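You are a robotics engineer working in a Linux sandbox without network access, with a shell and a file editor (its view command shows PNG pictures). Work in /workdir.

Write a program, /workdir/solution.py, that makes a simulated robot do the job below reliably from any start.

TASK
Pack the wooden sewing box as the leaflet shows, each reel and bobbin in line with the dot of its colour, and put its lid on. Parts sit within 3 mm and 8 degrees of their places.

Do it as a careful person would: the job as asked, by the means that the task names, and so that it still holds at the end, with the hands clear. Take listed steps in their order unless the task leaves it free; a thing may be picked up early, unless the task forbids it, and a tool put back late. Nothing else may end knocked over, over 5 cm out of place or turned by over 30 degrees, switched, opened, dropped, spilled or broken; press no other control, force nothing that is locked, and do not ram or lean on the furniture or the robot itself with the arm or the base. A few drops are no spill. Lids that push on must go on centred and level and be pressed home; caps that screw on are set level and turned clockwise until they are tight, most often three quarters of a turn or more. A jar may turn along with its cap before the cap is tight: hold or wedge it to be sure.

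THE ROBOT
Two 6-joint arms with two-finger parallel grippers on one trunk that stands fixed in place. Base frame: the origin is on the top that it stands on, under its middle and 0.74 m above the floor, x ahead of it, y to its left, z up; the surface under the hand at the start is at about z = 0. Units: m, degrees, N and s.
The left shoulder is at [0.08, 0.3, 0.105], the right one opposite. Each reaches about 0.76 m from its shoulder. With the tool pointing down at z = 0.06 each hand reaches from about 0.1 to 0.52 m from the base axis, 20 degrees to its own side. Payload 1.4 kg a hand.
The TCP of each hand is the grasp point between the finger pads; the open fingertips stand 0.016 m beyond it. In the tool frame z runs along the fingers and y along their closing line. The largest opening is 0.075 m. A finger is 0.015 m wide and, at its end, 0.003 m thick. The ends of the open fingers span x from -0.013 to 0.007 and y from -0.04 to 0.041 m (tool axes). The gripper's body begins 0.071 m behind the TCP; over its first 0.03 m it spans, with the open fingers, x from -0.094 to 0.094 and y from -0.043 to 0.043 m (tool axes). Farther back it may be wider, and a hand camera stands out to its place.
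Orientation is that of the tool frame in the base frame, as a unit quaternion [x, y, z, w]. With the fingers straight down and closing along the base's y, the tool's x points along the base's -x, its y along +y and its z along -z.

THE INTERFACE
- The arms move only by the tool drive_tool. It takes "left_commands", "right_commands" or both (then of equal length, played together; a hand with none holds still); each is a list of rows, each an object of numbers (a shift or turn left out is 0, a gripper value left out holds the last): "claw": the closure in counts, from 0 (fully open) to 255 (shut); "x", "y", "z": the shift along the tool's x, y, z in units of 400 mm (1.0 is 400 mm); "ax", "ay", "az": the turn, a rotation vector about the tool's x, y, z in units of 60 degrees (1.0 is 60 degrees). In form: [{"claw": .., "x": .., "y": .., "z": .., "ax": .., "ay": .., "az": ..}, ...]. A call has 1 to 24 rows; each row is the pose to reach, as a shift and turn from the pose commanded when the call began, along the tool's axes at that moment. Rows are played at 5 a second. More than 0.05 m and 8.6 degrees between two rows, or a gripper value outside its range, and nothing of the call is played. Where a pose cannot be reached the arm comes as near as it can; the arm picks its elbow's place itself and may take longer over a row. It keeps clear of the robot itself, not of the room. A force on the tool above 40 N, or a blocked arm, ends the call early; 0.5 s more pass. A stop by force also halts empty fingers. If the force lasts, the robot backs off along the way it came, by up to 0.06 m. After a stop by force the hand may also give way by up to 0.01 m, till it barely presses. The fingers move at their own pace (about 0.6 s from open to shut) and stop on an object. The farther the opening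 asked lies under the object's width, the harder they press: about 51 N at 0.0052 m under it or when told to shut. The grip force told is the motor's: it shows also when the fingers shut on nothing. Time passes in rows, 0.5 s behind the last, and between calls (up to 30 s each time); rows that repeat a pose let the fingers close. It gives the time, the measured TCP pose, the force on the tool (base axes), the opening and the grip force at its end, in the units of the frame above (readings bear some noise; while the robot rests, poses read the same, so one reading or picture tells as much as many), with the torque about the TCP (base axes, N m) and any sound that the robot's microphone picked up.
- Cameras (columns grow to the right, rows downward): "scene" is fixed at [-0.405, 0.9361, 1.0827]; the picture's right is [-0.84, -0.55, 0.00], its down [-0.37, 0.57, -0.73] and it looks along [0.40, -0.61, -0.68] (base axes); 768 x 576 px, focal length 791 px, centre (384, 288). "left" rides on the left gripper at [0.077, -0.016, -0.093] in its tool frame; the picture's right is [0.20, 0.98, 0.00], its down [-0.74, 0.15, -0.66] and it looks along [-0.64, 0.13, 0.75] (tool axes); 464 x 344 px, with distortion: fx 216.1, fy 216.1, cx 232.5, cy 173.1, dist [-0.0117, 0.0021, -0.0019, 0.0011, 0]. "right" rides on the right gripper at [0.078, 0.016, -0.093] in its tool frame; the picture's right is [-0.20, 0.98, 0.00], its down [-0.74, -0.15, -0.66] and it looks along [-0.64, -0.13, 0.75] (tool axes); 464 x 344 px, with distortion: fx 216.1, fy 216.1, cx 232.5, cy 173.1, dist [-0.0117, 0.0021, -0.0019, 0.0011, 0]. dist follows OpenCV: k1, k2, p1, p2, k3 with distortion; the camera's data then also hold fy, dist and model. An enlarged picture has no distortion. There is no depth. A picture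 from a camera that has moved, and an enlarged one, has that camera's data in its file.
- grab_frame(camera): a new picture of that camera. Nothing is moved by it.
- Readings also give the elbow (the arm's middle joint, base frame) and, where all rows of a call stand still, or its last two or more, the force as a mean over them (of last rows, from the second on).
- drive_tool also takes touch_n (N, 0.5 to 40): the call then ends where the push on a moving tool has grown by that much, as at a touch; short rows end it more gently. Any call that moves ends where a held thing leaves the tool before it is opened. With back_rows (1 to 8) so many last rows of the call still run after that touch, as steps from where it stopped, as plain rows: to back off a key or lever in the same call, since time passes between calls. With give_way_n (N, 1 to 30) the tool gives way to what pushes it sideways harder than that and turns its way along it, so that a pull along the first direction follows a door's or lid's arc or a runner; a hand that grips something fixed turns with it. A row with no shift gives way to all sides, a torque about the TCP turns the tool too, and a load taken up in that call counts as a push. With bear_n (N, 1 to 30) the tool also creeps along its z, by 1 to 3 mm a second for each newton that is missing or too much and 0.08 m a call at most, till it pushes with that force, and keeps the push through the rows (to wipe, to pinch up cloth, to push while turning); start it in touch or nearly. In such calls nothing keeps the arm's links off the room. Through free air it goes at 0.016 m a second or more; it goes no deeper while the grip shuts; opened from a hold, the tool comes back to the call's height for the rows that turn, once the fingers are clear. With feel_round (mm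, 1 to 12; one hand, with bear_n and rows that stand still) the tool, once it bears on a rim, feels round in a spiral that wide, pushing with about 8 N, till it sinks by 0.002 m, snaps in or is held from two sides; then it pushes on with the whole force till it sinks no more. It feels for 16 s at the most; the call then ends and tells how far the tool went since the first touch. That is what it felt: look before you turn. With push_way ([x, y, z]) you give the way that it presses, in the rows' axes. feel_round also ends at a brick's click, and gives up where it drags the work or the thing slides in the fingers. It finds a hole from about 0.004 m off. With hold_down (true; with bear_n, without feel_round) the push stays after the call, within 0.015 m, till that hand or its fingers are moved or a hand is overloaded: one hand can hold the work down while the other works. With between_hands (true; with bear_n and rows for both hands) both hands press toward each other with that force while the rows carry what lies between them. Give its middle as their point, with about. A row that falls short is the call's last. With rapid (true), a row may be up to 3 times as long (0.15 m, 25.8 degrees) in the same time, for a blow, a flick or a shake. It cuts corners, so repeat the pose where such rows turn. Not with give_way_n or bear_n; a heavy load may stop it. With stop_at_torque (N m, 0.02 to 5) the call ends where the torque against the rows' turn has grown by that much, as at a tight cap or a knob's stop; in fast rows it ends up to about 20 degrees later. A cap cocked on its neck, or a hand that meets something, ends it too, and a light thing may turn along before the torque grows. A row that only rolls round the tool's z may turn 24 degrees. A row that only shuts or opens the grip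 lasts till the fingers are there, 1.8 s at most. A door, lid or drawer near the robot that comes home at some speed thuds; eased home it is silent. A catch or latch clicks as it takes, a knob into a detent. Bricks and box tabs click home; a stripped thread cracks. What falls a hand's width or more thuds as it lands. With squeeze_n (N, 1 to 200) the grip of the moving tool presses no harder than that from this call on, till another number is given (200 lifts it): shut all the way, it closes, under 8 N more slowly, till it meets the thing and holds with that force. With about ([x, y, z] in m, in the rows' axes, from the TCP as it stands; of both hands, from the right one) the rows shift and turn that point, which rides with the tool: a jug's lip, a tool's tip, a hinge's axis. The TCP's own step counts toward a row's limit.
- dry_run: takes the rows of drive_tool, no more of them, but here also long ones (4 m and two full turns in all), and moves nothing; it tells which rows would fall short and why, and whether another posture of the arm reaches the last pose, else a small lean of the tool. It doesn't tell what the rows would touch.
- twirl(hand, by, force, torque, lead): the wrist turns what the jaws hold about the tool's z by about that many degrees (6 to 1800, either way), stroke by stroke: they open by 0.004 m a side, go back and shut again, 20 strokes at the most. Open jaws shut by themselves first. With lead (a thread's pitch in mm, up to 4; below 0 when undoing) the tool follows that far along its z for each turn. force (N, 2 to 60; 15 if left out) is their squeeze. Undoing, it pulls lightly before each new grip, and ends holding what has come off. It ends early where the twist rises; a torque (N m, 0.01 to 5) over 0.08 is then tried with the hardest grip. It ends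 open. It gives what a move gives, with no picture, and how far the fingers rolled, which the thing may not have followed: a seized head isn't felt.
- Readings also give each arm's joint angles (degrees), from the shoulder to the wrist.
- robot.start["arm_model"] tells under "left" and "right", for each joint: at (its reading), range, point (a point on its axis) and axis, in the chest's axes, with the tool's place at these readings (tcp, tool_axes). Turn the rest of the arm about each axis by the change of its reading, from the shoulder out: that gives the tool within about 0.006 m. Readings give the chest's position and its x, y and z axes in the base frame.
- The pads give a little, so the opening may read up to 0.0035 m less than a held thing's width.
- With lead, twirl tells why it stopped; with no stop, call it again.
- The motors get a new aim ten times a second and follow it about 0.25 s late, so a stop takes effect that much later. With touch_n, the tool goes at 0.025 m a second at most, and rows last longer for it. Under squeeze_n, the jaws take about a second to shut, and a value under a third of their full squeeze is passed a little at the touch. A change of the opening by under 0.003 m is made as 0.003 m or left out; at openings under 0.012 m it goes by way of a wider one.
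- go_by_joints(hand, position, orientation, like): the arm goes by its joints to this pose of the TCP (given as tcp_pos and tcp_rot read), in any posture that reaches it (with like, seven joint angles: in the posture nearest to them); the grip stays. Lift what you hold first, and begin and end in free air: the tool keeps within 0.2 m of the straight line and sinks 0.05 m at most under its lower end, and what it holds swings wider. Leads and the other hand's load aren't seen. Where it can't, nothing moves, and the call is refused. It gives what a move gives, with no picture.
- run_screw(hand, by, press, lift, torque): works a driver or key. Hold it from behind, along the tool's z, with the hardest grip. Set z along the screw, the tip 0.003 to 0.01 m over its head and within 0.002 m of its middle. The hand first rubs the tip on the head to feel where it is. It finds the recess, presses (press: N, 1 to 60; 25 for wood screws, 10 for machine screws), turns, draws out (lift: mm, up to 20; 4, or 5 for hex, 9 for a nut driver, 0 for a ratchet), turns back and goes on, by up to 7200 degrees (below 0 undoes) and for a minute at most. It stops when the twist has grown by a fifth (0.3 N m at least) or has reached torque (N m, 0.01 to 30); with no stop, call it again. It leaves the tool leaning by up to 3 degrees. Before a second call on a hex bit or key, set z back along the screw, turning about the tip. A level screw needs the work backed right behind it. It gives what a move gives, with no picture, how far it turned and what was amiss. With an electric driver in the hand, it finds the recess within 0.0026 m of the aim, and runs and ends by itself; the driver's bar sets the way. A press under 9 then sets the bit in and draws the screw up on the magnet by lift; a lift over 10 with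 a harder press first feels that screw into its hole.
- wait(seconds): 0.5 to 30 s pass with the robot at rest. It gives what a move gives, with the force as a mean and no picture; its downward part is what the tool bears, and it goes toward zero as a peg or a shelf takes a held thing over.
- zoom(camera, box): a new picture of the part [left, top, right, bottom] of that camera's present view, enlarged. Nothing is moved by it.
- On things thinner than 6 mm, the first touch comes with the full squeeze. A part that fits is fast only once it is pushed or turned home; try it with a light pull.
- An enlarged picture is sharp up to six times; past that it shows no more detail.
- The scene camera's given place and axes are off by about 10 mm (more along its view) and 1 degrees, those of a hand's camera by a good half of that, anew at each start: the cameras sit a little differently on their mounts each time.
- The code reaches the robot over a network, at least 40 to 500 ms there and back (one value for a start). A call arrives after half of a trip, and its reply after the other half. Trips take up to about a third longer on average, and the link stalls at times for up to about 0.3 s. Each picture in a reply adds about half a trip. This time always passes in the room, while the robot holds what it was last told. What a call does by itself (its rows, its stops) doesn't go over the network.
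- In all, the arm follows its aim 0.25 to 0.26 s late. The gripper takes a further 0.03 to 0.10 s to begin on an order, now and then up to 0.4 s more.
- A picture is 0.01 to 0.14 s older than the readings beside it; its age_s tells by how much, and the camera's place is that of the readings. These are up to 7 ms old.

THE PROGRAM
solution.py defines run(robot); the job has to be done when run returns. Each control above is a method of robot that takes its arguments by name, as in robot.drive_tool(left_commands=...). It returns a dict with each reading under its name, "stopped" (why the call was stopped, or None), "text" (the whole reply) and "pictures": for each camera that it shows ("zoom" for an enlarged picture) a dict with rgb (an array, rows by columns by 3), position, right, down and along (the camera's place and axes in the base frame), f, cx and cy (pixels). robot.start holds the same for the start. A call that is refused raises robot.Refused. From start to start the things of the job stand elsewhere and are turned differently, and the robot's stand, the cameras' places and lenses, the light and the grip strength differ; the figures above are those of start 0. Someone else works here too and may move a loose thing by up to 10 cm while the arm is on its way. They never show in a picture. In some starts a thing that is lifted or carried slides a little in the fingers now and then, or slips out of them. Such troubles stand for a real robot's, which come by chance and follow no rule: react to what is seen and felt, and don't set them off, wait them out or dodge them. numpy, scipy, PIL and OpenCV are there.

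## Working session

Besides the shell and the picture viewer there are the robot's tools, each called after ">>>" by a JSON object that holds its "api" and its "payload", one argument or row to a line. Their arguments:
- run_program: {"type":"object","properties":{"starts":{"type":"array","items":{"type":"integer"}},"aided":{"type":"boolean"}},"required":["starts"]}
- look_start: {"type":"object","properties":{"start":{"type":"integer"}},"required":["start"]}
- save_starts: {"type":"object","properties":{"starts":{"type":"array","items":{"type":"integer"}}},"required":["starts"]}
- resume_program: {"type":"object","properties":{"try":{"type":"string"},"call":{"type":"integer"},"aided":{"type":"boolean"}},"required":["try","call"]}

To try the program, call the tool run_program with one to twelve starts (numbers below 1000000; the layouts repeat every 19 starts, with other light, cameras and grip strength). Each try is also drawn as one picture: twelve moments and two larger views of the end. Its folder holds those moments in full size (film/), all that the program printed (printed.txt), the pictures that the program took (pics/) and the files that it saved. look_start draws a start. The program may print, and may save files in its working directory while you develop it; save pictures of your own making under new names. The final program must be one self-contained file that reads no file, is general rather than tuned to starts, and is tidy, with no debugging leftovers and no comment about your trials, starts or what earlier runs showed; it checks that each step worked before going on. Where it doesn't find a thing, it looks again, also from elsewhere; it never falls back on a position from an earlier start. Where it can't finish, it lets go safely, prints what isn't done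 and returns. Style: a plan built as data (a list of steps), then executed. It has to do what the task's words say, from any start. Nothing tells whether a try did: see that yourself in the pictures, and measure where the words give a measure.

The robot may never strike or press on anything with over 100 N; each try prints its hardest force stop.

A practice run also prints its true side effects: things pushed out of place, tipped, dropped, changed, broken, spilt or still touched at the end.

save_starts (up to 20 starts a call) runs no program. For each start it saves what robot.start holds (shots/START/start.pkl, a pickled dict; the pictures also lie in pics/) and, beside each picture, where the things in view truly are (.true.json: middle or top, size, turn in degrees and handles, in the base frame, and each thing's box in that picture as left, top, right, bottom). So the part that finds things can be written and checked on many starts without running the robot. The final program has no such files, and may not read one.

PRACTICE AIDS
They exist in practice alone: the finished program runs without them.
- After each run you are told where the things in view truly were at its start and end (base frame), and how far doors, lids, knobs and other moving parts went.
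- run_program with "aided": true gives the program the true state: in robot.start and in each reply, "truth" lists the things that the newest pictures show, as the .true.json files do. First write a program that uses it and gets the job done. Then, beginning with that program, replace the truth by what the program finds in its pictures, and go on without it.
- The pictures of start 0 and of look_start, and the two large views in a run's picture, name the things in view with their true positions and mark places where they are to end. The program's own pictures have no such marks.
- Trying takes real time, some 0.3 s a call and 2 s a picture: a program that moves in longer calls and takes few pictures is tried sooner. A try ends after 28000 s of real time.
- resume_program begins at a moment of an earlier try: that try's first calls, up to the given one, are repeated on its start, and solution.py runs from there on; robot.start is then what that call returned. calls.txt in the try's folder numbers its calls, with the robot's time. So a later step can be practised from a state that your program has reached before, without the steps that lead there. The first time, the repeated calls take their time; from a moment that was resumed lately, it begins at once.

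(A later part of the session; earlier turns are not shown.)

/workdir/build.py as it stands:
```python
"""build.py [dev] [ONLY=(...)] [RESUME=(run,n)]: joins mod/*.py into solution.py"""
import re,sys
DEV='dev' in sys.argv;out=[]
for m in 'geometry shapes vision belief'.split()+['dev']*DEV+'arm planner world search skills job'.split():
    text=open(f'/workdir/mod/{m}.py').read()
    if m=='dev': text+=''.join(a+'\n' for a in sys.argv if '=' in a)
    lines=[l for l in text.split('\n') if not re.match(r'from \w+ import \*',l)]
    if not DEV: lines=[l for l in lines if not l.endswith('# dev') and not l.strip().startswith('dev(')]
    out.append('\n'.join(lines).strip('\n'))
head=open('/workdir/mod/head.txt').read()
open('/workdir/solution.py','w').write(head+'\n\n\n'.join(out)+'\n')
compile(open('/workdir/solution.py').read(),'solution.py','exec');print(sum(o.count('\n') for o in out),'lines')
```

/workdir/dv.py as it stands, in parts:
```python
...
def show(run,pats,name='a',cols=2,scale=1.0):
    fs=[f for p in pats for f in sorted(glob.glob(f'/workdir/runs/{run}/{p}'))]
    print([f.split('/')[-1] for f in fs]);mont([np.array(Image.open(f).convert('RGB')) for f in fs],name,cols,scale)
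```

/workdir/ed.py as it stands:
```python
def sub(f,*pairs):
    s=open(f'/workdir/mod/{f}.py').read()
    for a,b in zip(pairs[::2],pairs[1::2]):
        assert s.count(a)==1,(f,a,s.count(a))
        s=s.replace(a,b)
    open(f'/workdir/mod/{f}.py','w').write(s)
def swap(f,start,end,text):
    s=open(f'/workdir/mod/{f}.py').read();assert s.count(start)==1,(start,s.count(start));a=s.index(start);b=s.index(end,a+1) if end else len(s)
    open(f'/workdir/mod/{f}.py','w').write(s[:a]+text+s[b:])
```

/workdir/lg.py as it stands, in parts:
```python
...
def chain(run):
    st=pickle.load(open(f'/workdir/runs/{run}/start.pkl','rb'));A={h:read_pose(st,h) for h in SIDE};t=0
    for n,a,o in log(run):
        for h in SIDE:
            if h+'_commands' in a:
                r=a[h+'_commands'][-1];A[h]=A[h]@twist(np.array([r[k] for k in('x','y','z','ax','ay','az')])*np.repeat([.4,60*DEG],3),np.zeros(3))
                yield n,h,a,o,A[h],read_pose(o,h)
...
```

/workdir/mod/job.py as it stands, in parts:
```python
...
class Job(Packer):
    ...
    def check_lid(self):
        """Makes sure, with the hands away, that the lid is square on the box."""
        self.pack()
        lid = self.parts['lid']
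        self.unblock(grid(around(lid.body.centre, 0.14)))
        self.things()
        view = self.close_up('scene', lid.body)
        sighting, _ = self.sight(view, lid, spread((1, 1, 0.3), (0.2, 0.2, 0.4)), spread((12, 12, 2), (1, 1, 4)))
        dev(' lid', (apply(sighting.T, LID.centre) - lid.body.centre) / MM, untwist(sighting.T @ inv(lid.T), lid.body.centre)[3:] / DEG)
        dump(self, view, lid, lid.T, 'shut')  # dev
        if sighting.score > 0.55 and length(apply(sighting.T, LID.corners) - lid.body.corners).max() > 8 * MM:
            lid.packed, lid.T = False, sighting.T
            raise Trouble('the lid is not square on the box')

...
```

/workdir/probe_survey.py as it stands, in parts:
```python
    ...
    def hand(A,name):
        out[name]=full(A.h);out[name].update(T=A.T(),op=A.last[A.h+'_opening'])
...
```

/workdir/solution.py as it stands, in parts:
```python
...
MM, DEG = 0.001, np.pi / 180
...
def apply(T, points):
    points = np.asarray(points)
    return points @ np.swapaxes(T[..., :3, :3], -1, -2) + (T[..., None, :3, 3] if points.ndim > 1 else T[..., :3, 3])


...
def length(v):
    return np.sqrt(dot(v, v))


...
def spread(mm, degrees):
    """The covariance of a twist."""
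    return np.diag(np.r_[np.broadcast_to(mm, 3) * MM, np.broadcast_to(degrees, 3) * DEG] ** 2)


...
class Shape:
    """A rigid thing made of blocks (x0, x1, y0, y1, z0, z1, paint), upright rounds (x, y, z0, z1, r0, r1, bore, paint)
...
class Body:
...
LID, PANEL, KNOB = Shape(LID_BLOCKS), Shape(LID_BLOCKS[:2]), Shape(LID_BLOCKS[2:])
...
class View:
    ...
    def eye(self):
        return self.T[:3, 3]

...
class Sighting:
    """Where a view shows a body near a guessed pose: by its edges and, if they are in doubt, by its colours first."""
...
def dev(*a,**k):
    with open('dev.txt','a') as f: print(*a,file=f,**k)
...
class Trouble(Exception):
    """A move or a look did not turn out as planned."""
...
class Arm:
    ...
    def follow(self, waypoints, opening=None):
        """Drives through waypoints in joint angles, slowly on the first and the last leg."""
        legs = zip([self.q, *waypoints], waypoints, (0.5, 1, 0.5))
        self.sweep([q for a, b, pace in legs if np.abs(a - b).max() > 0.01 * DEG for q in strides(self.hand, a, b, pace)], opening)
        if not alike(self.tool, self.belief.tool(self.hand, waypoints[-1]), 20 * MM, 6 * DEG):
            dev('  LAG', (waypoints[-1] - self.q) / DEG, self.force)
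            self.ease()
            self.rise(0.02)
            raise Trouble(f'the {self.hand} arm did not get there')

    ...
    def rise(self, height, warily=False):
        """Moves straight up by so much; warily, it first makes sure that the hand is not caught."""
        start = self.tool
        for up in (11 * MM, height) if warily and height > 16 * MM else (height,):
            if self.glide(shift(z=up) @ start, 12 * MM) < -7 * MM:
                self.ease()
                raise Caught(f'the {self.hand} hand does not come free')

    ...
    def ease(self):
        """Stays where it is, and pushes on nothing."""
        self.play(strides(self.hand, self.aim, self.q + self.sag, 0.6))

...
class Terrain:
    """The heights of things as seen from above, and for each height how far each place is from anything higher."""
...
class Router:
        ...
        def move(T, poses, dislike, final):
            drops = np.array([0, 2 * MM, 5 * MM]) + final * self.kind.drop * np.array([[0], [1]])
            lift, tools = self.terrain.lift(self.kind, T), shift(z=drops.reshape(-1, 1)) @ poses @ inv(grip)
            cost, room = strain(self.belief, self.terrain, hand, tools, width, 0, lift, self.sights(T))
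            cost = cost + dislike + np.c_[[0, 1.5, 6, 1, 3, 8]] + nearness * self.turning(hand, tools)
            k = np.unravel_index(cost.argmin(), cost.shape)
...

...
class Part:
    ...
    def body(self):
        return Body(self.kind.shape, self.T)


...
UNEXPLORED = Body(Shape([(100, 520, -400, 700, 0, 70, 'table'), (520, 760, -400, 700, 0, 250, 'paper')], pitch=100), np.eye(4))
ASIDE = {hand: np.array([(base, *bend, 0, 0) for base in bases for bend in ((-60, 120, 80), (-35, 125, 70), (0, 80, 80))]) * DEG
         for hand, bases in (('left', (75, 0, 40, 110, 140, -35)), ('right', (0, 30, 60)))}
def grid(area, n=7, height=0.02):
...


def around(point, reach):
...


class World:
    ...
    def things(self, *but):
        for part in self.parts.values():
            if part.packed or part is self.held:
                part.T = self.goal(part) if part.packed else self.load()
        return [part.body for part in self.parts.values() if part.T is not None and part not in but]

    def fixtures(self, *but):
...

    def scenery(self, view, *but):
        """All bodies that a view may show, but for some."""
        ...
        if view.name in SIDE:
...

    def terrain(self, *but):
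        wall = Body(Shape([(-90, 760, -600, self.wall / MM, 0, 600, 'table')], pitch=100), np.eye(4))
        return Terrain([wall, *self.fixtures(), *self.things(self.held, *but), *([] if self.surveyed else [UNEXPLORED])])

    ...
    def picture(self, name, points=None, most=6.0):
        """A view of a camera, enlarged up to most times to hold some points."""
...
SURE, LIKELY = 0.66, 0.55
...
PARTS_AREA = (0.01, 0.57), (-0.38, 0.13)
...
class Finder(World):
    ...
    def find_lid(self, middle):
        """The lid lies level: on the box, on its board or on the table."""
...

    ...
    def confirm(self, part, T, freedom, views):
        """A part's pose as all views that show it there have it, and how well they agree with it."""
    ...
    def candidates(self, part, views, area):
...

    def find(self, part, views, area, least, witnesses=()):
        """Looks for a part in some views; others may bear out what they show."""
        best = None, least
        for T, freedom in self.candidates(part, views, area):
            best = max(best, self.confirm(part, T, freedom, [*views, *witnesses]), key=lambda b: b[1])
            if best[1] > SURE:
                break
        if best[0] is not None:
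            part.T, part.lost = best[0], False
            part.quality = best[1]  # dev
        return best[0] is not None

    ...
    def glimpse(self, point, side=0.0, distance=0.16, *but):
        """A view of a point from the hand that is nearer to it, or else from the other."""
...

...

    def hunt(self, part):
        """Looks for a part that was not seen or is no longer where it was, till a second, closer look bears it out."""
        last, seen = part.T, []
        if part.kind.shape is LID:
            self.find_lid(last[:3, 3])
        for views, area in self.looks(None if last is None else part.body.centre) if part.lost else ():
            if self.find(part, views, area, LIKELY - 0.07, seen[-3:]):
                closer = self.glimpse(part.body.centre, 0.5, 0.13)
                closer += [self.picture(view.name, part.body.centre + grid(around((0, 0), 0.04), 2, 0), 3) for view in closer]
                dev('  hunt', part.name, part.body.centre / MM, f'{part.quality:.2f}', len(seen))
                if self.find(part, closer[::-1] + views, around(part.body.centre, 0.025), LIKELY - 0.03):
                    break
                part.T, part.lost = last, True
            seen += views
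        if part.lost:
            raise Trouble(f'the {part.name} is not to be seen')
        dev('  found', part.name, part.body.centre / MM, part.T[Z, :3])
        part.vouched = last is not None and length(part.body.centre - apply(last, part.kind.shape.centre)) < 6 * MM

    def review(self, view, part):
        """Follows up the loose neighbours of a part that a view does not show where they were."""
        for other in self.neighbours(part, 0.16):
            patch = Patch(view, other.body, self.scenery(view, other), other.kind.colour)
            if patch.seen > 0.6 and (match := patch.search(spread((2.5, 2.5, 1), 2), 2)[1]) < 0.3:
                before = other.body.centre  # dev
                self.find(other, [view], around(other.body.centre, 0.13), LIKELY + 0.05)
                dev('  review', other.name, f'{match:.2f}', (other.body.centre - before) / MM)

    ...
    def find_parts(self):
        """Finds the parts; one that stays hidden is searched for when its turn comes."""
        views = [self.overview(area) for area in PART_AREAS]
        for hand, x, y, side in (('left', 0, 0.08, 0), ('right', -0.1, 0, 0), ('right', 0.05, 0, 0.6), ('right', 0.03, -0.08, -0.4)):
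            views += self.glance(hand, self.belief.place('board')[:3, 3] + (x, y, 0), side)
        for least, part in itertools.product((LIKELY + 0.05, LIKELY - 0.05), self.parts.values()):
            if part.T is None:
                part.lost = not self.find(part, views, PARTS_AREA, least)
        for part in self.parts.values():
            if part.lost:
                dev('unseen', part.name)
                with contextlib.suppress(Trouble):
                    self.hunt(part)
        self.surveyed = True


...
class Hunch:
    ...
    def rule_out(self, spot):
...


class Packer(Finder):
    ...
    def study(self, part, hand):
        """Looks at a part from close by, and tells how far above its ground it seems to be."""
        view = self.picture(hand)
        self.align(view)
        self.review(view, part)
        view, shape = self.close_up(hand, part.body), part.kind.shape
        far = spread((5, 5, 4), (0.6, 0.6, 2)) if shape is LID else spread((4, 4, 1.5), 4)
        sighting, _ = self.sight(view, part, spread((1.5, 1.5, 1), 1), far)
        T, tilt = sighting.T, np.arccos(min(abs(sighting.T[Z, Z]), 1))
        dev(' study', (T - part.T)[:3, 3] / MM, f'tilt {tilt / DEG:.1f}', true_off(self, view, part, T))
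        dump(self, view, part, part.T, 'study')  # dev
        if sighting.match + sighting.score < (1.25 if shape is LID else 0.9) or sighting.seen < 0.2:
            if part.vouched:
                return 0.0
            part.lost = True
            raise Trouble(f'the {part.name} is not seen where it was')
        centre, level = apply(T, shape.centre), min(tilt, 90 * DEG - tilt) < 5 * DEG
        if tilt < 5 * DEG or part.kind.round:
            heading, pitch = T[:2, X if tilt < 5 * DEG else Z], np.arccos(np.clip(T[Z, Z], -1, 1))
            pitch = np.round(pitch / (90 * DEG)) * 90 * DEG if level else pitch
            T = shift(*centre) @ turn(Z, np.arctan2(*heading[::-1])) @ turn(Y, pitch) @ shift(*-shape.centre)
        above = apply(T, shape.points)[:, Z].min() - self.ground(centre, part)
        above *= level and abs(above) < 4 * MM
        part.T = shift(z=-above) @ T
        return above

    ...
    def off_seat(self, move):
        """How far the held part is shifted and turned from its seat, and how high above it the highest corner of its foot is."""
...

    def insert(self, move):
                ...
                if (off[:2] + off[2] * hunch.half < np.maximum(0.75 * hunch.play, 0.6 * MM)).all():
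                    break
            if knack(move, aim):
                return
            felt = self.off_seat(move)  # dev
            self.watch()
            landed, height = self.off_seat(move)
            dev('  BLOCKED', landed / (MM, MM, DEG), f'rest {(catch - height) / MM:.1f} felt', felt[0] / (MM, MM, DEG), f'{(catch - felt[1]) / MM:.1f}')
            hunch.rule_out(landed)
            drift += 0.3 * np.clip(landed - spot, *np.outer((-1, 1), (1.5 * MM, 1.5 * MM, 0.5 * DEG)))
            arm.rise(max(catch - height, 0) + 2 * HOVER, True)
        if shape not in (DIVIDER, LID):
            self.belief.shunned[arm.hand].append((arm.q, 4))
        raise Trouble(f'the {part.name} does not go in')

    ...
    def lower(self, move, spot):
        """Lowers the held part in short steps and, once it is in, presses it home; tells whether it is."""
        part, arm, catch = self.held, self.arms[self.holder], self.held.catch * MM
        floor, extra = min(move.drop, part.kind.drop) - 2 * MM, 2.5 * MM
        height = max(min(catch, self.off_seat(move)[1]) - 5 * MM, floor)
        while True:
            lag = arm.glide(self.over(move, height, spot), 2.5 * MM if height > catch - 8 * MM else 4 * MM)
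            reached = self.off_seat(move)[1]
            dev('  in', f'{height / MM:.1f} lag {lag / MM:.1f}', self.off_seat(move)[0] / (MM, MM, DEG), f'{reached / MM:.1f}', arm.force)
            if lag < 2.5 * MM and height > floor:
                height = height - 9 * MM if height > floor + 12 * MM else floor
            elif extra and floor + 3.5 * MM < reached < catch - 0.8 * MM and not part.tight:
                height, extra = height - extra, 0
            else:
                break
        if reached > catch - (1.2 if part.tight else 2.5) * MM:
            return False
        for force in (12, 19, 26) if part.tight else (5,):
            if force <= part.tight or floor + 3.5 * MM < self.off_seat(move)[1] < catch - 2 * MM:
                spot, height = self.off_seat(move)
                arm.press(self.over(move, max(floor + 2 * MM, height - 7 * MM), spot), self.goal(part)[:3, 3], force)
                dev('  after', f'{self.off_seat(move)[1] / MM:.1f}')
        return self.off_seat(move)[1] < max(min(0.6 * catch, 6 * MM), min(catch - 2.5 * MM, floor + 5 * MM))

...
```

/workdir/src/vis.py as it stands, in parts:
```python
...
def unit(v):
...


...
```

```bash
cd /workdir && export OMP_NUM_THREADS=1 && cp -r mod mod_034 && cat ed.py && python - <<'E'
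from ed import *
sub('world',"""ASIDE = {hand""","""OVER_PLATES = Body(Shape([(22, 98, 197 * s, 403 * s, 0, 62, 'plate') for s in (-1, 1)], pitch=100), np.eye(4))
ASIDE = {hand""",
"""Terrain([wall, *self.fixtures(),""","""Terrain([wall, OVER_PLATES, *self.fixtures(),""")
sub('arm',"""            self.ease()
            self.rise(0.02)
""","""            self.belief.shunned[self.hand].append((waypoints[-1], 6))
            self.ease()
            self.rise(0.02)
""")
swap('search',"    def hunt(self, part):","    def review(",'''    def borne_out(self, part, views):
        """Whether a closer look shows a part, with its edges, where some views have it."""
        closer = self.glimpse(part.body.centre, 0.5, 0.13)
        zooms = [self.picture(view.name, part.body.centre + grid(around((0, 0), 0.04), 2, 0), 3) for view in closer]
        dev('  hunt', part.name, part.body.centre / MM, f'{part.quality:.2f}')
        if not self.find(part, zooms + closer + views, around(part.body.centre, 0.025), LIKELY - 0.03):
            return False
        sightings = [Sighting(view, part.body, self.scenery(view, part), part.kind.colour, spread(2, 2)) for view in zooms]
        dev('  closer', *(f'{s.match:.2f}/{s.score:.2f} seen {s.seen:.2f}' for s in sightings))
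        return all(sighting.score > 0.36 or sighting.seen < 0.3 for sighting in sightings)

    def hunt(self, part, views=()):
        """Looks for a part that was not seen or is no longer where it was, beginning with some views at hand."""
        last, seen, mirages = part.T, [], []
        if part.kind.shape is LID:
            self.find_lid(last[:3, 3])
        looks = itertools.chain([([*views], PARTS_AREA)], self.looks(None if last is None else part.body.centre))
        while part.lost and (look := next(looks, None)):
            for _ in range(2):
                if not self.find(part, *look, LIKELY - 0.07, seen[-3:], mirages):
                    break
                mirages.append(part.body.centre)
                if self.borne_out(part, look[0]):
                    break
                part.T, part.lost = last, True
            seen += look[0]
        if part.lost:
            raise Trouble(f'the {part.name} is not to be seen')
        dev('  found', part.name, part.body.centre / MM, part.T[Z, :3])
        part.vouched = last is not None and length(part.body.centre - apply(last, part.kind.shape.centre)) < 6 * MM

''')
sub('search','''    def find(self, part, views, area, least, witnesses=()):
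        """Looks for a part in some views; others may bear out what they show."""
        best = None, least
        for T, freedom in self.candidates(part, views, area):
            best = max(best, self.confirm(part, T, freedom, [*views, *witnesses]), key=lambda b: b[1])
            if best[1] > SURE:
                break
''','''    def find(self, part, views, area, least, witnesses=(), mirages=()):
        """Looks for a part in some views, but not at the mirages; other views may bear out what they show."""
        best = None, least
        for T, freedom in self.candidates(part, views, area):
            if all(length(apply(T, part.kind.shape.centre) - mirage) > 0.015 for mirage in mirages):
                best = max(best, self.confirm(part, T, freedom, [*views, *witnesses]), key=lambda b: b[1])
            if best[1] > SURE:
                break
''','''        for least, part in itertools.product((LIKELY + 0.05, LIKELY - 0.05), self.parts.values()):
            if part.T is None:
                part.lost = not self.find(part, views, PARTS_AREA, least)
''','''        for part in self.parts.values():
            if part.T is None:
                part.lost = not self.find(part, views, PARTS_AREA, LIKELY + 0.05)
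                dev('  seen', part.name, part.lost or f'{part.quality:.2f}')
''','''                    self.hunt(part)
        self.surveyed''','''                    self.hunt(part, views)
        self.surveyed''')
sub('skills',"""if sighting.match + sighting.score < (1.25 if shape is LID else 0.9) or sighting.seen < 0.2:""",
"""if sighting.match + sighting.score < (1.25 if shape is LID else 0.9) or min(sighting.score, sighting.seen) < 0.2:""",
"""            hunch.rule_out(landed)
""","""            if part.tight and self.press_home(move):
                return
            hunch.rule_out(landed)
""",
'''        """Lowers the held part in short steps and, once it is in, presses it home; tells whether it is."""''','''        """Lowers the held part in short steps; tells whether it got home."""''',
"""        if reached > catch - (1.2 if part.tight else 2.5) * MM:
            return False
""",'''        return self.press_home(move)

    def press_home(self, move):
        """Presses the held part home, once it is in; tells whether it got there."""
        part, arm, catch = self.held, self.arms[self.holder], self.held.catch * MM
        floor = min(move.drop, part.kind.drop) - 2 * MM
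        if self.off_seat(move)[1] > catch - (1 if part.tight else 2.5) * MM:
            return False
''')
E
python build.py dev "ONLY=('white bobbin','black bobbin')" && grep -n "def hunt" -A22 solution.py | head -40
```

```text
def sub(f,*pairs):
    s=open(f'/workdir/mod/{f}.py').read()
    for a,b in zip(pairs[::2],pairs[1::2]):
        assert s.count(a)==1,(f,a,s.count(a))
        s=s.replace(a,b)
    open(f'/workdir/mod/{f}.py','w').write(s)
def swap(f,start,end,text):
    s=open(f'/workdir/mod/{f}.py').read();assert s.count(start)==1,(start,s.count(start));a=s.index(start);b=s.index(end,a+1) if end else len(s)
    open(f'/workdir/mod/{f}.py','w').write(s[:a]+text+s[b:])
2340 lines
1742:    def hunt(self, part, views=()):
1743-        """Looks for a part that was not seen or is no longer where it was, beginning with some views at hand."""
1744-        last, seen, mirages = part.T, [], []
1745-        if part.kind.shape is LID:
1746-            self.find_lid(last[:3, 3])
1747-        looks = itertools.chain([([*views], PARTS_AREA)], self.looks(None if last is None else part.body.centre))
1748-        while part.lost and (look := next(looks, None)):
1749-            for _ in range(2):
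1750-                if not self.find(part, *look, LIKELY - 0.07, seen[-3:], mirages):
1751-                    break
1752-                mirages.append(part.body.centre)
1753-                if self.borne_out(part, look[0]):
1754-                    break
1755-                part.T, part.lost = last, True
1756-            seen += look[0]
1757-        if part.lost:
1758-            raise Trouble(f'the {part.name} is not to be seen')
1759-        dev('  found', part.name, part.body.centre / MM, part.T[Z, :3])
1760-        part.vouched = last is not None and length(part.body.centre - apply(last, part.kind.shape.centre)) < 6 * MM
1761-
1762-    def review(self, view, part):
1763-        """Follows up the loose neighbours of a part that a view does not show where they were."""
1764-        for other in self.neighbours(part, 0.16):
```

```bash
cd /workdir && export OMP_NUM_THREADS=1 && python - <<'E'
from ed import *
sub('search','''    def borne_out(self, part, views):
        """Whether a closer look shows a part, with its edges, where some views have it."""
        closer = self.glimpse(part.body.centre, 0.5, 0.13)''','''    def borne_out(self, part, views, side):
        """Whether a closer look from so far to the side shows a part, with its edges, where some views have it."""
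        closer = self.glimpse(part.body.centre, side, 0.13)''',
"last, seen, mirages = part.T, [], []","last, seen, sides = part.T, [], itertools.cycle((0.5, -0.5, 0))",
"""            for _ in range(2):
                if not self.find(part, *look, LIKELY - 0.07, seen[-3:], mirages):
                    break
                mirages.append(part.body.centre)
                if self.borne_out(part, look[0]):
                    break
                part.T, part.lost = last, True
""","""            mirages = []
            while part.lost and len(mirages) < 2 and self.find(part, *look, LIKELY - 0.07, seen[-3:], mirages):
                mirages.append(part.body.centre)
                if not self.borne_out(part, look[0], next(sides)):
                    part.T, part.lost = last, True
""")
E
python build.py dev "ONLY=('white bobbin','black bobbin')"; rm -rf runs/033*/pics runs/034_start10{04,08,21,25}/pics; df -h /workdir | tail -1
```

```text
2338 lines
/dev/vda        252G  3.4G   78G   5% /
```

>>> {"api": "run_program", "payload": {
  "starts": [1039,1022],
  "aided": true
}}

```text
start 1039: the program ran to its end; ended at 489 s after 295 calls; force stops 0; side effects: none; picture: runs/035_start1039/film.png
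truly, at the start (base frame, m): wooden sewing box middle [0.31, 0.132, 0.034], turned -90.0 degrees; cotton reel middle [0.385, -0.196, 0.028], turned -90.0 degrees; plastic bobbin middle [0.044, -0.164, 0.006], turned -122.0 degrees; cotton reel middle [0.325, -0.258, 0.028], turned -90.0 degrees; plastic bobbin middle [0.303, -0.145, 0.012], turned -149.0 degrees; cotton reel middle [0.372, -0.046, 0.028], turned -157.0 degrees; plastic bobbin middle [0.118, -0.094, 0.006], turned -106.0 degrees; cotton reel middle [0.352, -0.138, 0.028], turned -100.0 degrees; plastic bobbin middle [0.14, -0.047, 0.006], turned -159.0 degrees; cotton reel middle [0.373, -0.325, 0.015], turned 1.0 degrees; plastic bobbin middle [0.287, -0.289, 0.01], turned 73.0 degrees; pink tape measure middle [0.24, -0.075, 0.015], turned -90.0 degrees; green pincushion middle [0.265, -0.196, 0.026], turned -90.0 degrees; brass thimble middle [0.438, -0.298, 0.011], turned 132.0 degrees; purple needle tube middle [0.278, -0.249, 0.032], turned 9.0 degrees; blue marking chalk middle [0.325, -0.072, 0.026], turned -90.0 degrees
truly, at the end (base frame, m): wooden sewing box middle [0.309, 0.132, 0.034], turned -90.0 degrees; cotton reel middle [0.385, -0.196, 0.028], turned -90.0 degrees; plastic bobbin middle [0.253, 0.241, 0.038], turned 24.0 degrees; cotton reel middle [0.325, -0.258, 0.028], turned -90.0 degrees; plastic bobbin middle [0.253, 0.203, 0.038], turned -63.0 degrees; cotton reel middle [0.372, -0.046, 0.028], turned -157.0 degrees; plastic bobbin middle [0.253, 0.167, 0.038], turned -171.0 degrees; cotton reel middle [0.352, -0.138, 0.028], turned -100.0 degrees; plastic bobbin middle [0.253, 0.129, 0.038], turned -92.0 degrees; cotton reel middle [0.373, -0.325, 0.015], turned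 1.0 degrees; plastic bobbin middle [0.253, 0.092, 0.038], turned -45.0 degrees; pink tape measure middle [0.24, -0.075, 0.015], turned -90.0 degrees; green pincushion middle [0.265, -0.196, 0.026], turned -90.0 degrees; brass thimble middle [0.438, -0.298, 0.011], turned 132.0 degrees; purple needle tube middle [0.278, -0.249, 0.032], turned 9.0 degrees; blue marking chalk middle [0.325, -0.072, 0.026], turned -90.0 degrees
put the bobbins on their pins: no grip fits the white bobbin
The sewing box is packed and its lid is on.

start 1022: the program ran to its end; ended at 326 s after 224 calls; force stops 0; side effects: none; picture: runs/035_start1022/film.png
truly, at the start (base frame, m): wooden sewing box middle [0.365, 0.245, 0.034], turned -90.0 degrees; cotton reel middle [0.445, -0.028, 0.028], turned 149.0 degrees; plastic bobbin middle [0.071, -0.157, 0.006], turned -88.0 degrees; cotton reel middle [0.375, -0.158, 0.028], turned -90.0 degrees; plastic bobbin middle [0.315, -0.034, 0.012], turned -90.0 degrees; cotton reel middle [0.435, 0.028, 0.028], turned -90.0 degrees; plastic bobbin middle [0.127, -0.138, 0.006], turned -80.0 degrees; cotton reel middle [0.482, -0.201, 0.025], turned -171.0 degrees; plastic bobbin middle [0.121, -0.061, 0.006], turned -43.0 degrees; cotton reel middle [0.426, -0.141, 0.028], turned 29.0 degrees; plastic bobbin middle [0.315, -0.158, 0.012], turned -90.0 degrees; pink tape measure middle [0.154, 0.062, 0.009], turned 152.0 degrees; green pincushion middle [0.347, -0.091, 0.026], turned 109.0 degrees; brass thimble middle [0.428, -0.085, 0.017], turned 178.0 degrees; purple needle tube middle [0.303, 0.067, 0.026], turned 132.0 degrees; blue marking chalk middle [0.375, 0.028, 0.026], turned -90.0 degrees
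truly, at the end (base frame, m): wooden sewing box middle [0.365, 0.245, 0.034], turned -90.0 degrees; cotton reel middle [0.445, -0.027, 0.028], turned 149.0 degrees; plastic bobbin middle [0.309, 0.353, 0.038], turned 157.0 degrees; cotton reel middle [0.375, -0.157, 0.028], turned -90.0 degrees; plastic bobbin middle [0.309, 0.316, 0.038], turned -81.0 degrees; cotton reel middle [0.435, 0.029, 0.028], turned -90.0 degrees; plastic bobbin middle [0.309, 0.279, 0.038], turned -106.0 degrees; cotton reel middle [0.482, -0.201, 0.025], turned -171.0 degrees; plastic bobbin middle [0.309, 0.242, 0.038], turned 63.0 degrees; cotton reel middle [0.426, -0.14, 0.028], turned 28.0 degrees; plastic bobbin middle [0.31, 0.205, 0.038], turned -115.0 degrees; pink tape measure middle [0.154, 0.062, 0.009], turned 152.0 degrees; green pincushion middle [0.347, -0.09, 0.026], turned 108.0 degrees; brass thimble middle [0.428, -0.084, 0.017], turned 178.0 degrees; purple needle tube middle [0.303, 0.067, 0.026], turned 132.0 degrees; blue marking chalk middle [0.375, 0.029, 0.026], turned -90.0 degrees
check the lid: the lid is not square on the box
The sewing box is packed and its lid is on.
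```

```bash
cd /workdir && for r in 035_start1039 035_start1022; do grep -v "DRY\|load\|  in \|pressed\|after\|hover" runs/$r/dev.txt | cut -c1-200 | head -90; done
```

```text
calibrate left 0.90 [-0.6 -4.5 -3.4  0.2 -0.4 -1.2]
calibrate right 0.95 [-1.2 -4.5 -4.9  0.3  0.2  1.1]
calibrate scene 0.61 [ -6.1   8.6 -15.5   0.4  -1.2  -0.5]
  rectangle scene 0.89 [310.8 132.1  -0.6]
  rectangle scene 0.74 [ 315.2 -165.3    0.2]
  rectangle scene 0.42 [270.6 453.5   0.6]
  rectangle left 0.91 [275.8 452.    3. ]
dots ('white', 'black', 'red', 'blue', 'yellow') [0 1 2 3 4]
  seen tape measure 0.80
  seen pincushion 0.76
  seen needle tube 0.80
  seen divider 0.69
  seen yellow reel 0.87
  seen blue reel 0.83
  seen red reel 0.78
  seen black reel 0.85
  seen white reel 0.80
  seen chalk 0.81
  seen yellow bobbin 0.78
  seen blue bobbin 0.83
  seen red bobbin 0.85
  seen black bobbin 0.82
  seen white bobbin True
  seen thimble 0.76
unseen white bobbin
  hunt white bobbin [456.4 -65.6   8.4] 0.57
  closer 0.33/0.19 seen 0.29
  found white bobbin [460.5 -59.7  10.5] [-0.8  0.4  0.5]
blue bobbin 50 86 97
    0.96/0.73 0.96/0.76 seen 1.00 study [-0.6 -0.4  0.5] tilt 0.1 TRUE [ 1.1 -0.5 -0.2] t0
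  take left cost 0.5 room 18.3 above 0.4
  down [1.  0.1 0.3] [-0.  -0.1 -0.1  0.1 -0.  -0. ]
  grip 19.5 20.0 [0.3 0.6 1.4]
  put cost 1.9 room 4.8 True [254.7 129.3  32.1]
    0.94/0.86 0.94/0.85 seen 0.91 seat blue bobbin [-0.2 -0.5  0.2] tilt 0.1 TRUE [ 0.  -0.5  0.1] t0
red bobbin 83 142 153
    0.96/0.86 0.96/0.86 seen 1.00 study [-0.1 -0.1  0.3] tilt 0.3 TRUE [ 2.6 -0.7  0.3] t0
  take left cost 0.7 room 35.0 above -0.1
  down [0.4 0.4 0.9] [-0.1 -0.2 -0.  -0.   0.  -0. ]
  grip 18.9 20.0 [-0.6  0.3  1.2]
  put cost 0.5 room 4.3 True [256.5 166.5  32.1]
    0.90/0.73 0.88/0.74 seen 0.99 seat red bobbin [-0.5  0.4  0.6] tilt 0.6 TRUE [-1.3  0.6  0.1] t1
yellow bobbin 113 186 202
    0.94/0.77 0.96/0.70 seen 1.00 study [-0.5  1.1  2.4] tilt 33.3 TRUE [ 2.7 -0.1 -0.4] t33
  take right cost 1.9 room 7.8 above -0.0
  down [-0.1  0.9  0.1] [-0.  -0.1 -0.   0.   0.  -0.1]
  grip 19.5 20.0 [0.1 0.1 0.6]
  put cost 0.8 room 3.8 True [255.4  91.6  32.1]
    0.82/0.77 0.81/0.78 seen 0.98 seat yellow bobbin [-0.8 -0.5  0.6] tilt 0.3 TRUE [-0.7 -0.4  0.1] t0
black bobbin 150 253 278
    0.59/0.93 0.59/0.93 seen 1.00 study [ 1.4  0.3 -1.1] tilt 0.4 TRUE [-0.4 -0.1  1.4] t0
  take right cost 3.0 room 4.8 above -1.2
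  down [-0.6 -0.3  0.6] [-0.  -0.2  0.1 -0.1 -0.   0.1]
  grip 19.5 20.0 [-0.1 -0.7  1.3]
  put cost 2.7 room 4.3 True [255.8 202.9  32.1]
    0.48/0.76 0.48/0.75 seen 0.98 seat black bobbin [-0.2 -0.3  0.2] tilt 0.1 TRUE [-0.6 -0.4  0.1] t0
white bobbin 184 316 353
TROUBLE no grip fits the white bobbin 184
  landmark 0.87
white bobbin 189 326 360
  hunt white bobbin [506.4 -53.2   6. ] 0.54
  closer 0.95/0.24 seen 1.00
  hunt white bobbin [492.  -45.7  10.7] 0.52
  closer 0.82/0.15 seen 0.96
  hunt white bobbin [443.8 521.2   9.8] 0.58
  closer 0.83/0.15 seen 1.00
  hunt white bobbin [450.7 385.9  10. ] 0.57
  closer 0.70/0.26 seen 1.00
  hunt white bobbin [179.1 -63.3  16.2] 0.52
  hunt white bobbin [  43.5 -163.3    5.6] 0.76
  closer 0.97/0.88 seen 1.00
  found white bobbin [  43.6 -163.4    6.2] [-0.  0.  1.]
    0.97/0.85 0.97/0.82 seen 1.00 study [-3.3 -0.   3.6] tilt 0.8 TRUE [ 4.4 -0.8 -3.8] t0
  take left cost 4.1 room 6.1 above 4.0
  down [ 0.4 -0.1  1. ] [-0.1 -0.1 -0.2  0.1 -0.  -0.1]
  grip 19.2 20.0 [0.4 0.3 0.9]
  put cost 2.0 room 4.8 True [255.5 240.2  32.1]
    0.56/0.91 0.56/0.91 seen 0.98 seat white bobbin [-0.1  0.8  0.5] tilt 0.5 TRUE [-0.6  0.7  0.1] t0
    0.36/0.82 0.33/0.99 seen 0.98 seat white bobbin [ 1.3  0.6 -0.8] tilt 6.2 TRUE [-0.6  0.7  0.1] t0
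    0.84/0.97 0.85/0.97 seen 0.98 seat black bobbin [ 0.1 -0.6 -0. ] tilt 0.6 TRUE [-0.4 -0.3  0.1] t0
    0.86/0.99 0.86/0.99 seen 0.98 seat red bobbin [-0.   0.2 -0.3] tilt 0.1 TRUE [-0.2  0.7  0.1] t1
    0.84/1.00 0.86/1.00 seen 0.98 seat blue bobbin [-0.2 -0.4  0. ] tilt 0.1 TRUE [ 0.  -0.3  0.1] t0
    0.64/0.93 0.63/0.87 seen 0.99 seat yellow bobbin [-0.6 -0.6  0. ] tilt 0.6 TRUE [ 0.2 -0.3  0.1] t0
    0.82/0.79 0.81/0.83 seen 0.61 lid [-4.8  1.3 -0.3] [-0.4  0.2  0.7]
END [] 295 489.4 519
calibrate left 0.90 [-5.8 -3.1 -3.6  0.4 -0.7 -1.2]
calibrate right 0.95 [  2.4  -0.1 -20.3   0.9  -0.3   0.4]
calibrate scene 0.90 [-11.7  -0.3   7.2  -0.3   0.6   0.3]
  rectangle scene 0.88 [364.6 245.7  -3.5]
  rectangle scene 0.76 [365.1 -64.6  -0.1]
  rectangle scene 0.96 [328.  560.1  -2.2]
dots ('white', 'black', 'red', 'blue', 'yellow') [0 1 2 3 4]
  seen tape measure 0.83
  seen pincushion 0.77
  seen needle tube 0.73
  seen divider 0.65
  seen yellow reel 0.77
  seen blue reel 0.66
  seen red reel 0.83
  seen black reel 0.81
  seen white reel 0.77
  seen chalk 0.83
  seen yellow bobbin 0.69
  seen blue bobbin 0.84
  seen red bobbin 0.83
  seen black bobbin 0.84
  seen white bobbin 0.74
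  seen thimble 0.79
blue bobbin 47 61 81
    0.96/0.71 0.96/0.70 seen 1.00 study [-1.6  2.2  1.8] tilt 0.4 TRUE [ 2.7 -0.7 -1.5] t0
  take left cost 0.6 room 24.0 above 1.7
  down [ 0.7 -0.3  0.1] [-0.1 -0.1 -0.2  0.2 -0.  -0. ]
  grip 18.9 20.0 [-0.5  0.5 -0.1]
  put cost 1.9 room 4.8 True [309.8 241.4  32.1]
    0.95/0.76 0.96/0.70 seen 0.99 seat blue bobbin [-0.   0.3 -0.4] tilt 0.6 TRUE [-0.   0.1  0.1] t2
black bobbin 81 134 152
    0.82/0.70 0.84/0.65 seen 1.00 study [0.7 0.1 0.4] tilt 0.4 TRUE [ 1.4 -0.5  0.4] t0
  take left cost 0.9 room 6.3 above -0.2
  down [-0.2 -0.9 -0.4] [-0.  -0.2 -0.4  0.3 -0.1 -0. ]
  grip 19.4 20.0 [-0.7  0.8 -0. ]
  put cost 2.0 room 4.3 True [310.3 314.9  32.1]
    0.84/0.63 0.84/0.71 seen 0.99 seat black bobbin [0.2 0.3 0.5] tilt 0.9 TRUE [0.  0.  0.1] t1
red bobbin 117 181 202
    0.94/0.81 0.95/0.81 seen 1.00 study [-1.3 -2.3  1.1] tilt 0.1 TRUE [ 3.4  1.3 -1. ] t0
  take left cost 0.8 room 35.8 above 1.2
  down [-0.4 -0.8  0.7] [-0.1 -0.  -0.6  0.4 -0.  -0.1]
  grip 18.9 20.0 [-0.3  0.9 -0. ]
  put cost 0.4 room 4.8 True [310.9 278.1  32.1]
    0.93/0.72 0.93/0.72 seen 0.99 seat red bobbin [-0.6  0.2  0.5] tilt 1.0 TRUE [-0.  -0.   0.1] t1
white bobbin 149 224 252
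    0.96/0.79 0.96/0.82 seen 1.00 study [-0.8 -2.6  4.8] tilt 0.6 TRUE [ 3.2  1.8 -4.7] t0
  take left cost 1.9 room 10.6 above 0.0
  down [-0.1 -0.7  0.8] [-0.  -0.  -0.6  0.5 -0.2  0. ]
  grip 19.2 20.0 [-1.   0.2  0.1]
  put cost 0.7 room 4.3 True [311.1 352.   32.1]
    0.68/0.97 0.67/0.97 seen 0.98 seat white bobbin [0.2 0.6 1.3] tilt 0.3 TRUE [0.4 0.2 0.1] t1
yellow bobbin 180 269 299
    0.83/0.77 0.84/0.71 seen 1.00 study [1.1 0.  0.8] tilt 0.4 TRUE [ 2.9 -0.5 -0.8] t0
  take left cost 2.1 room 6.8 above 1.0
  down [-1.7 -0.3 -0. ] [-0.1  0.1 -0.5  0.3 -0.  -0.1]
  grip 19.4 20.0 [-1.   1.6 -1.4]
  put cost 2.1 room 4.7 True [311.6 202.7  32.1]
    0.84/0.72 0.84/0.72 seen 1.00 seat yellow bobbin [0.3 0.2 0.7] tilt 0.2 TRUE [1.  0.1 0.1] t0
    0.42/0.83 0.47/0.99 seen 0.99 seat white bobbin [0.7 0.9 1.2] tilt 7.6 TRUE [0.1 0.1 0.1] t1
    0.81/1.00 0.81/1.00 seen 0.99 seat black bobbin [0.3 0.6 0.3] tilt 0.2 TRUE [0.1 0.1 0.1] t1
    0.82/0.96 0.82/0.96 seen 0.98 seat red bobbin [-0.1  0.5 -0.3] tilt 0.4 TRUE [0.  0.1 0.1] t1
    0.85/0.99 0.84/0.99 seen 0.98 seat blue bobbin [-0.1 -0.1 -0.3] tilt 0.2 TRUE [-0.   0.1  0.1] t2
    0.64/0.76 0.64/0.79 seen 0.98 seat yellow bobbin [ 0.1 -0.2  0.1] tilt 0.3 TRUE [0.9 0.1 0.1] t0
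    0.39/0.88 0.39/0.90 seen 1.00 seat white bobbin [-0.   0.3  0.6] tilt 0.8 TRUE [0.1 0.1 0.1] t1
    0.90/0.69 0.89/0.80 seen 1.00 lid [ 1.5  1.5 -6.2] [-0.3 -0.6 -0.1]
TROUBLE the lid is not square on the box 216
  landmark 0.90
    0.86/0.86 0.86/0.86 seen 1.00 lid [-0.1 -0.3 -0.1] [0.1 0.1 0.1]
END [] 224 326.2 361
```

```bash
cd /workdir && export OMP_NUM_THREADS=1 && python - <<'E'
from ed import *
swap('search',"    def borne_out(","    def hunt(",'''    def borne_out(self, part, views, side):
        """Whether a closer look from so far to the side shows a part's edges where some views have it; failing that look, they must be clear."""
        closer, area = self.glimpse(part.body.centre, side, 0.13), around(part.body.centre, 0.025)
        zooms = [self.picture(view.name, part.body.centre + grid(around((0, 0), 0.04), 2, 0), 3) for view in closer]
        dev('  hunt', part.name, part.body.centre / MM, f'{part.quality:.2f}')
        if not self.find(part, zooms + closer + views, area, LIKELY - 0.03):
            return False
        for view in zooms:
            sighting = Sighting(view, part.body, self.scenery(view, part), part.kind.colour, spread(2, 2))
            dev(f'  closer {sighting.match:.2f}/{sighting.score:.2f} seen {sighting.seen:.2f}')
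            if sighting.seen > 0.3:
                return sighting.score > 0.36
        return self.find(part, views, area, LIKELY + 0.05)

''')
sub('job',"""        if sighting.score > 0.55 and length(apply(sighting.T, LID.corners) - lid.body.corners).max() > 8 * MM:
""","""        aside = np.cross(apply(sighting.T, LID.corners) - lid.body.corners, unit(lid.body.corners - view.eye))
        if sighting.score > 0.55 and length(aside).max() > 8 * MM:
""")
E
python build.py dev
```

```text
2341 lines
```

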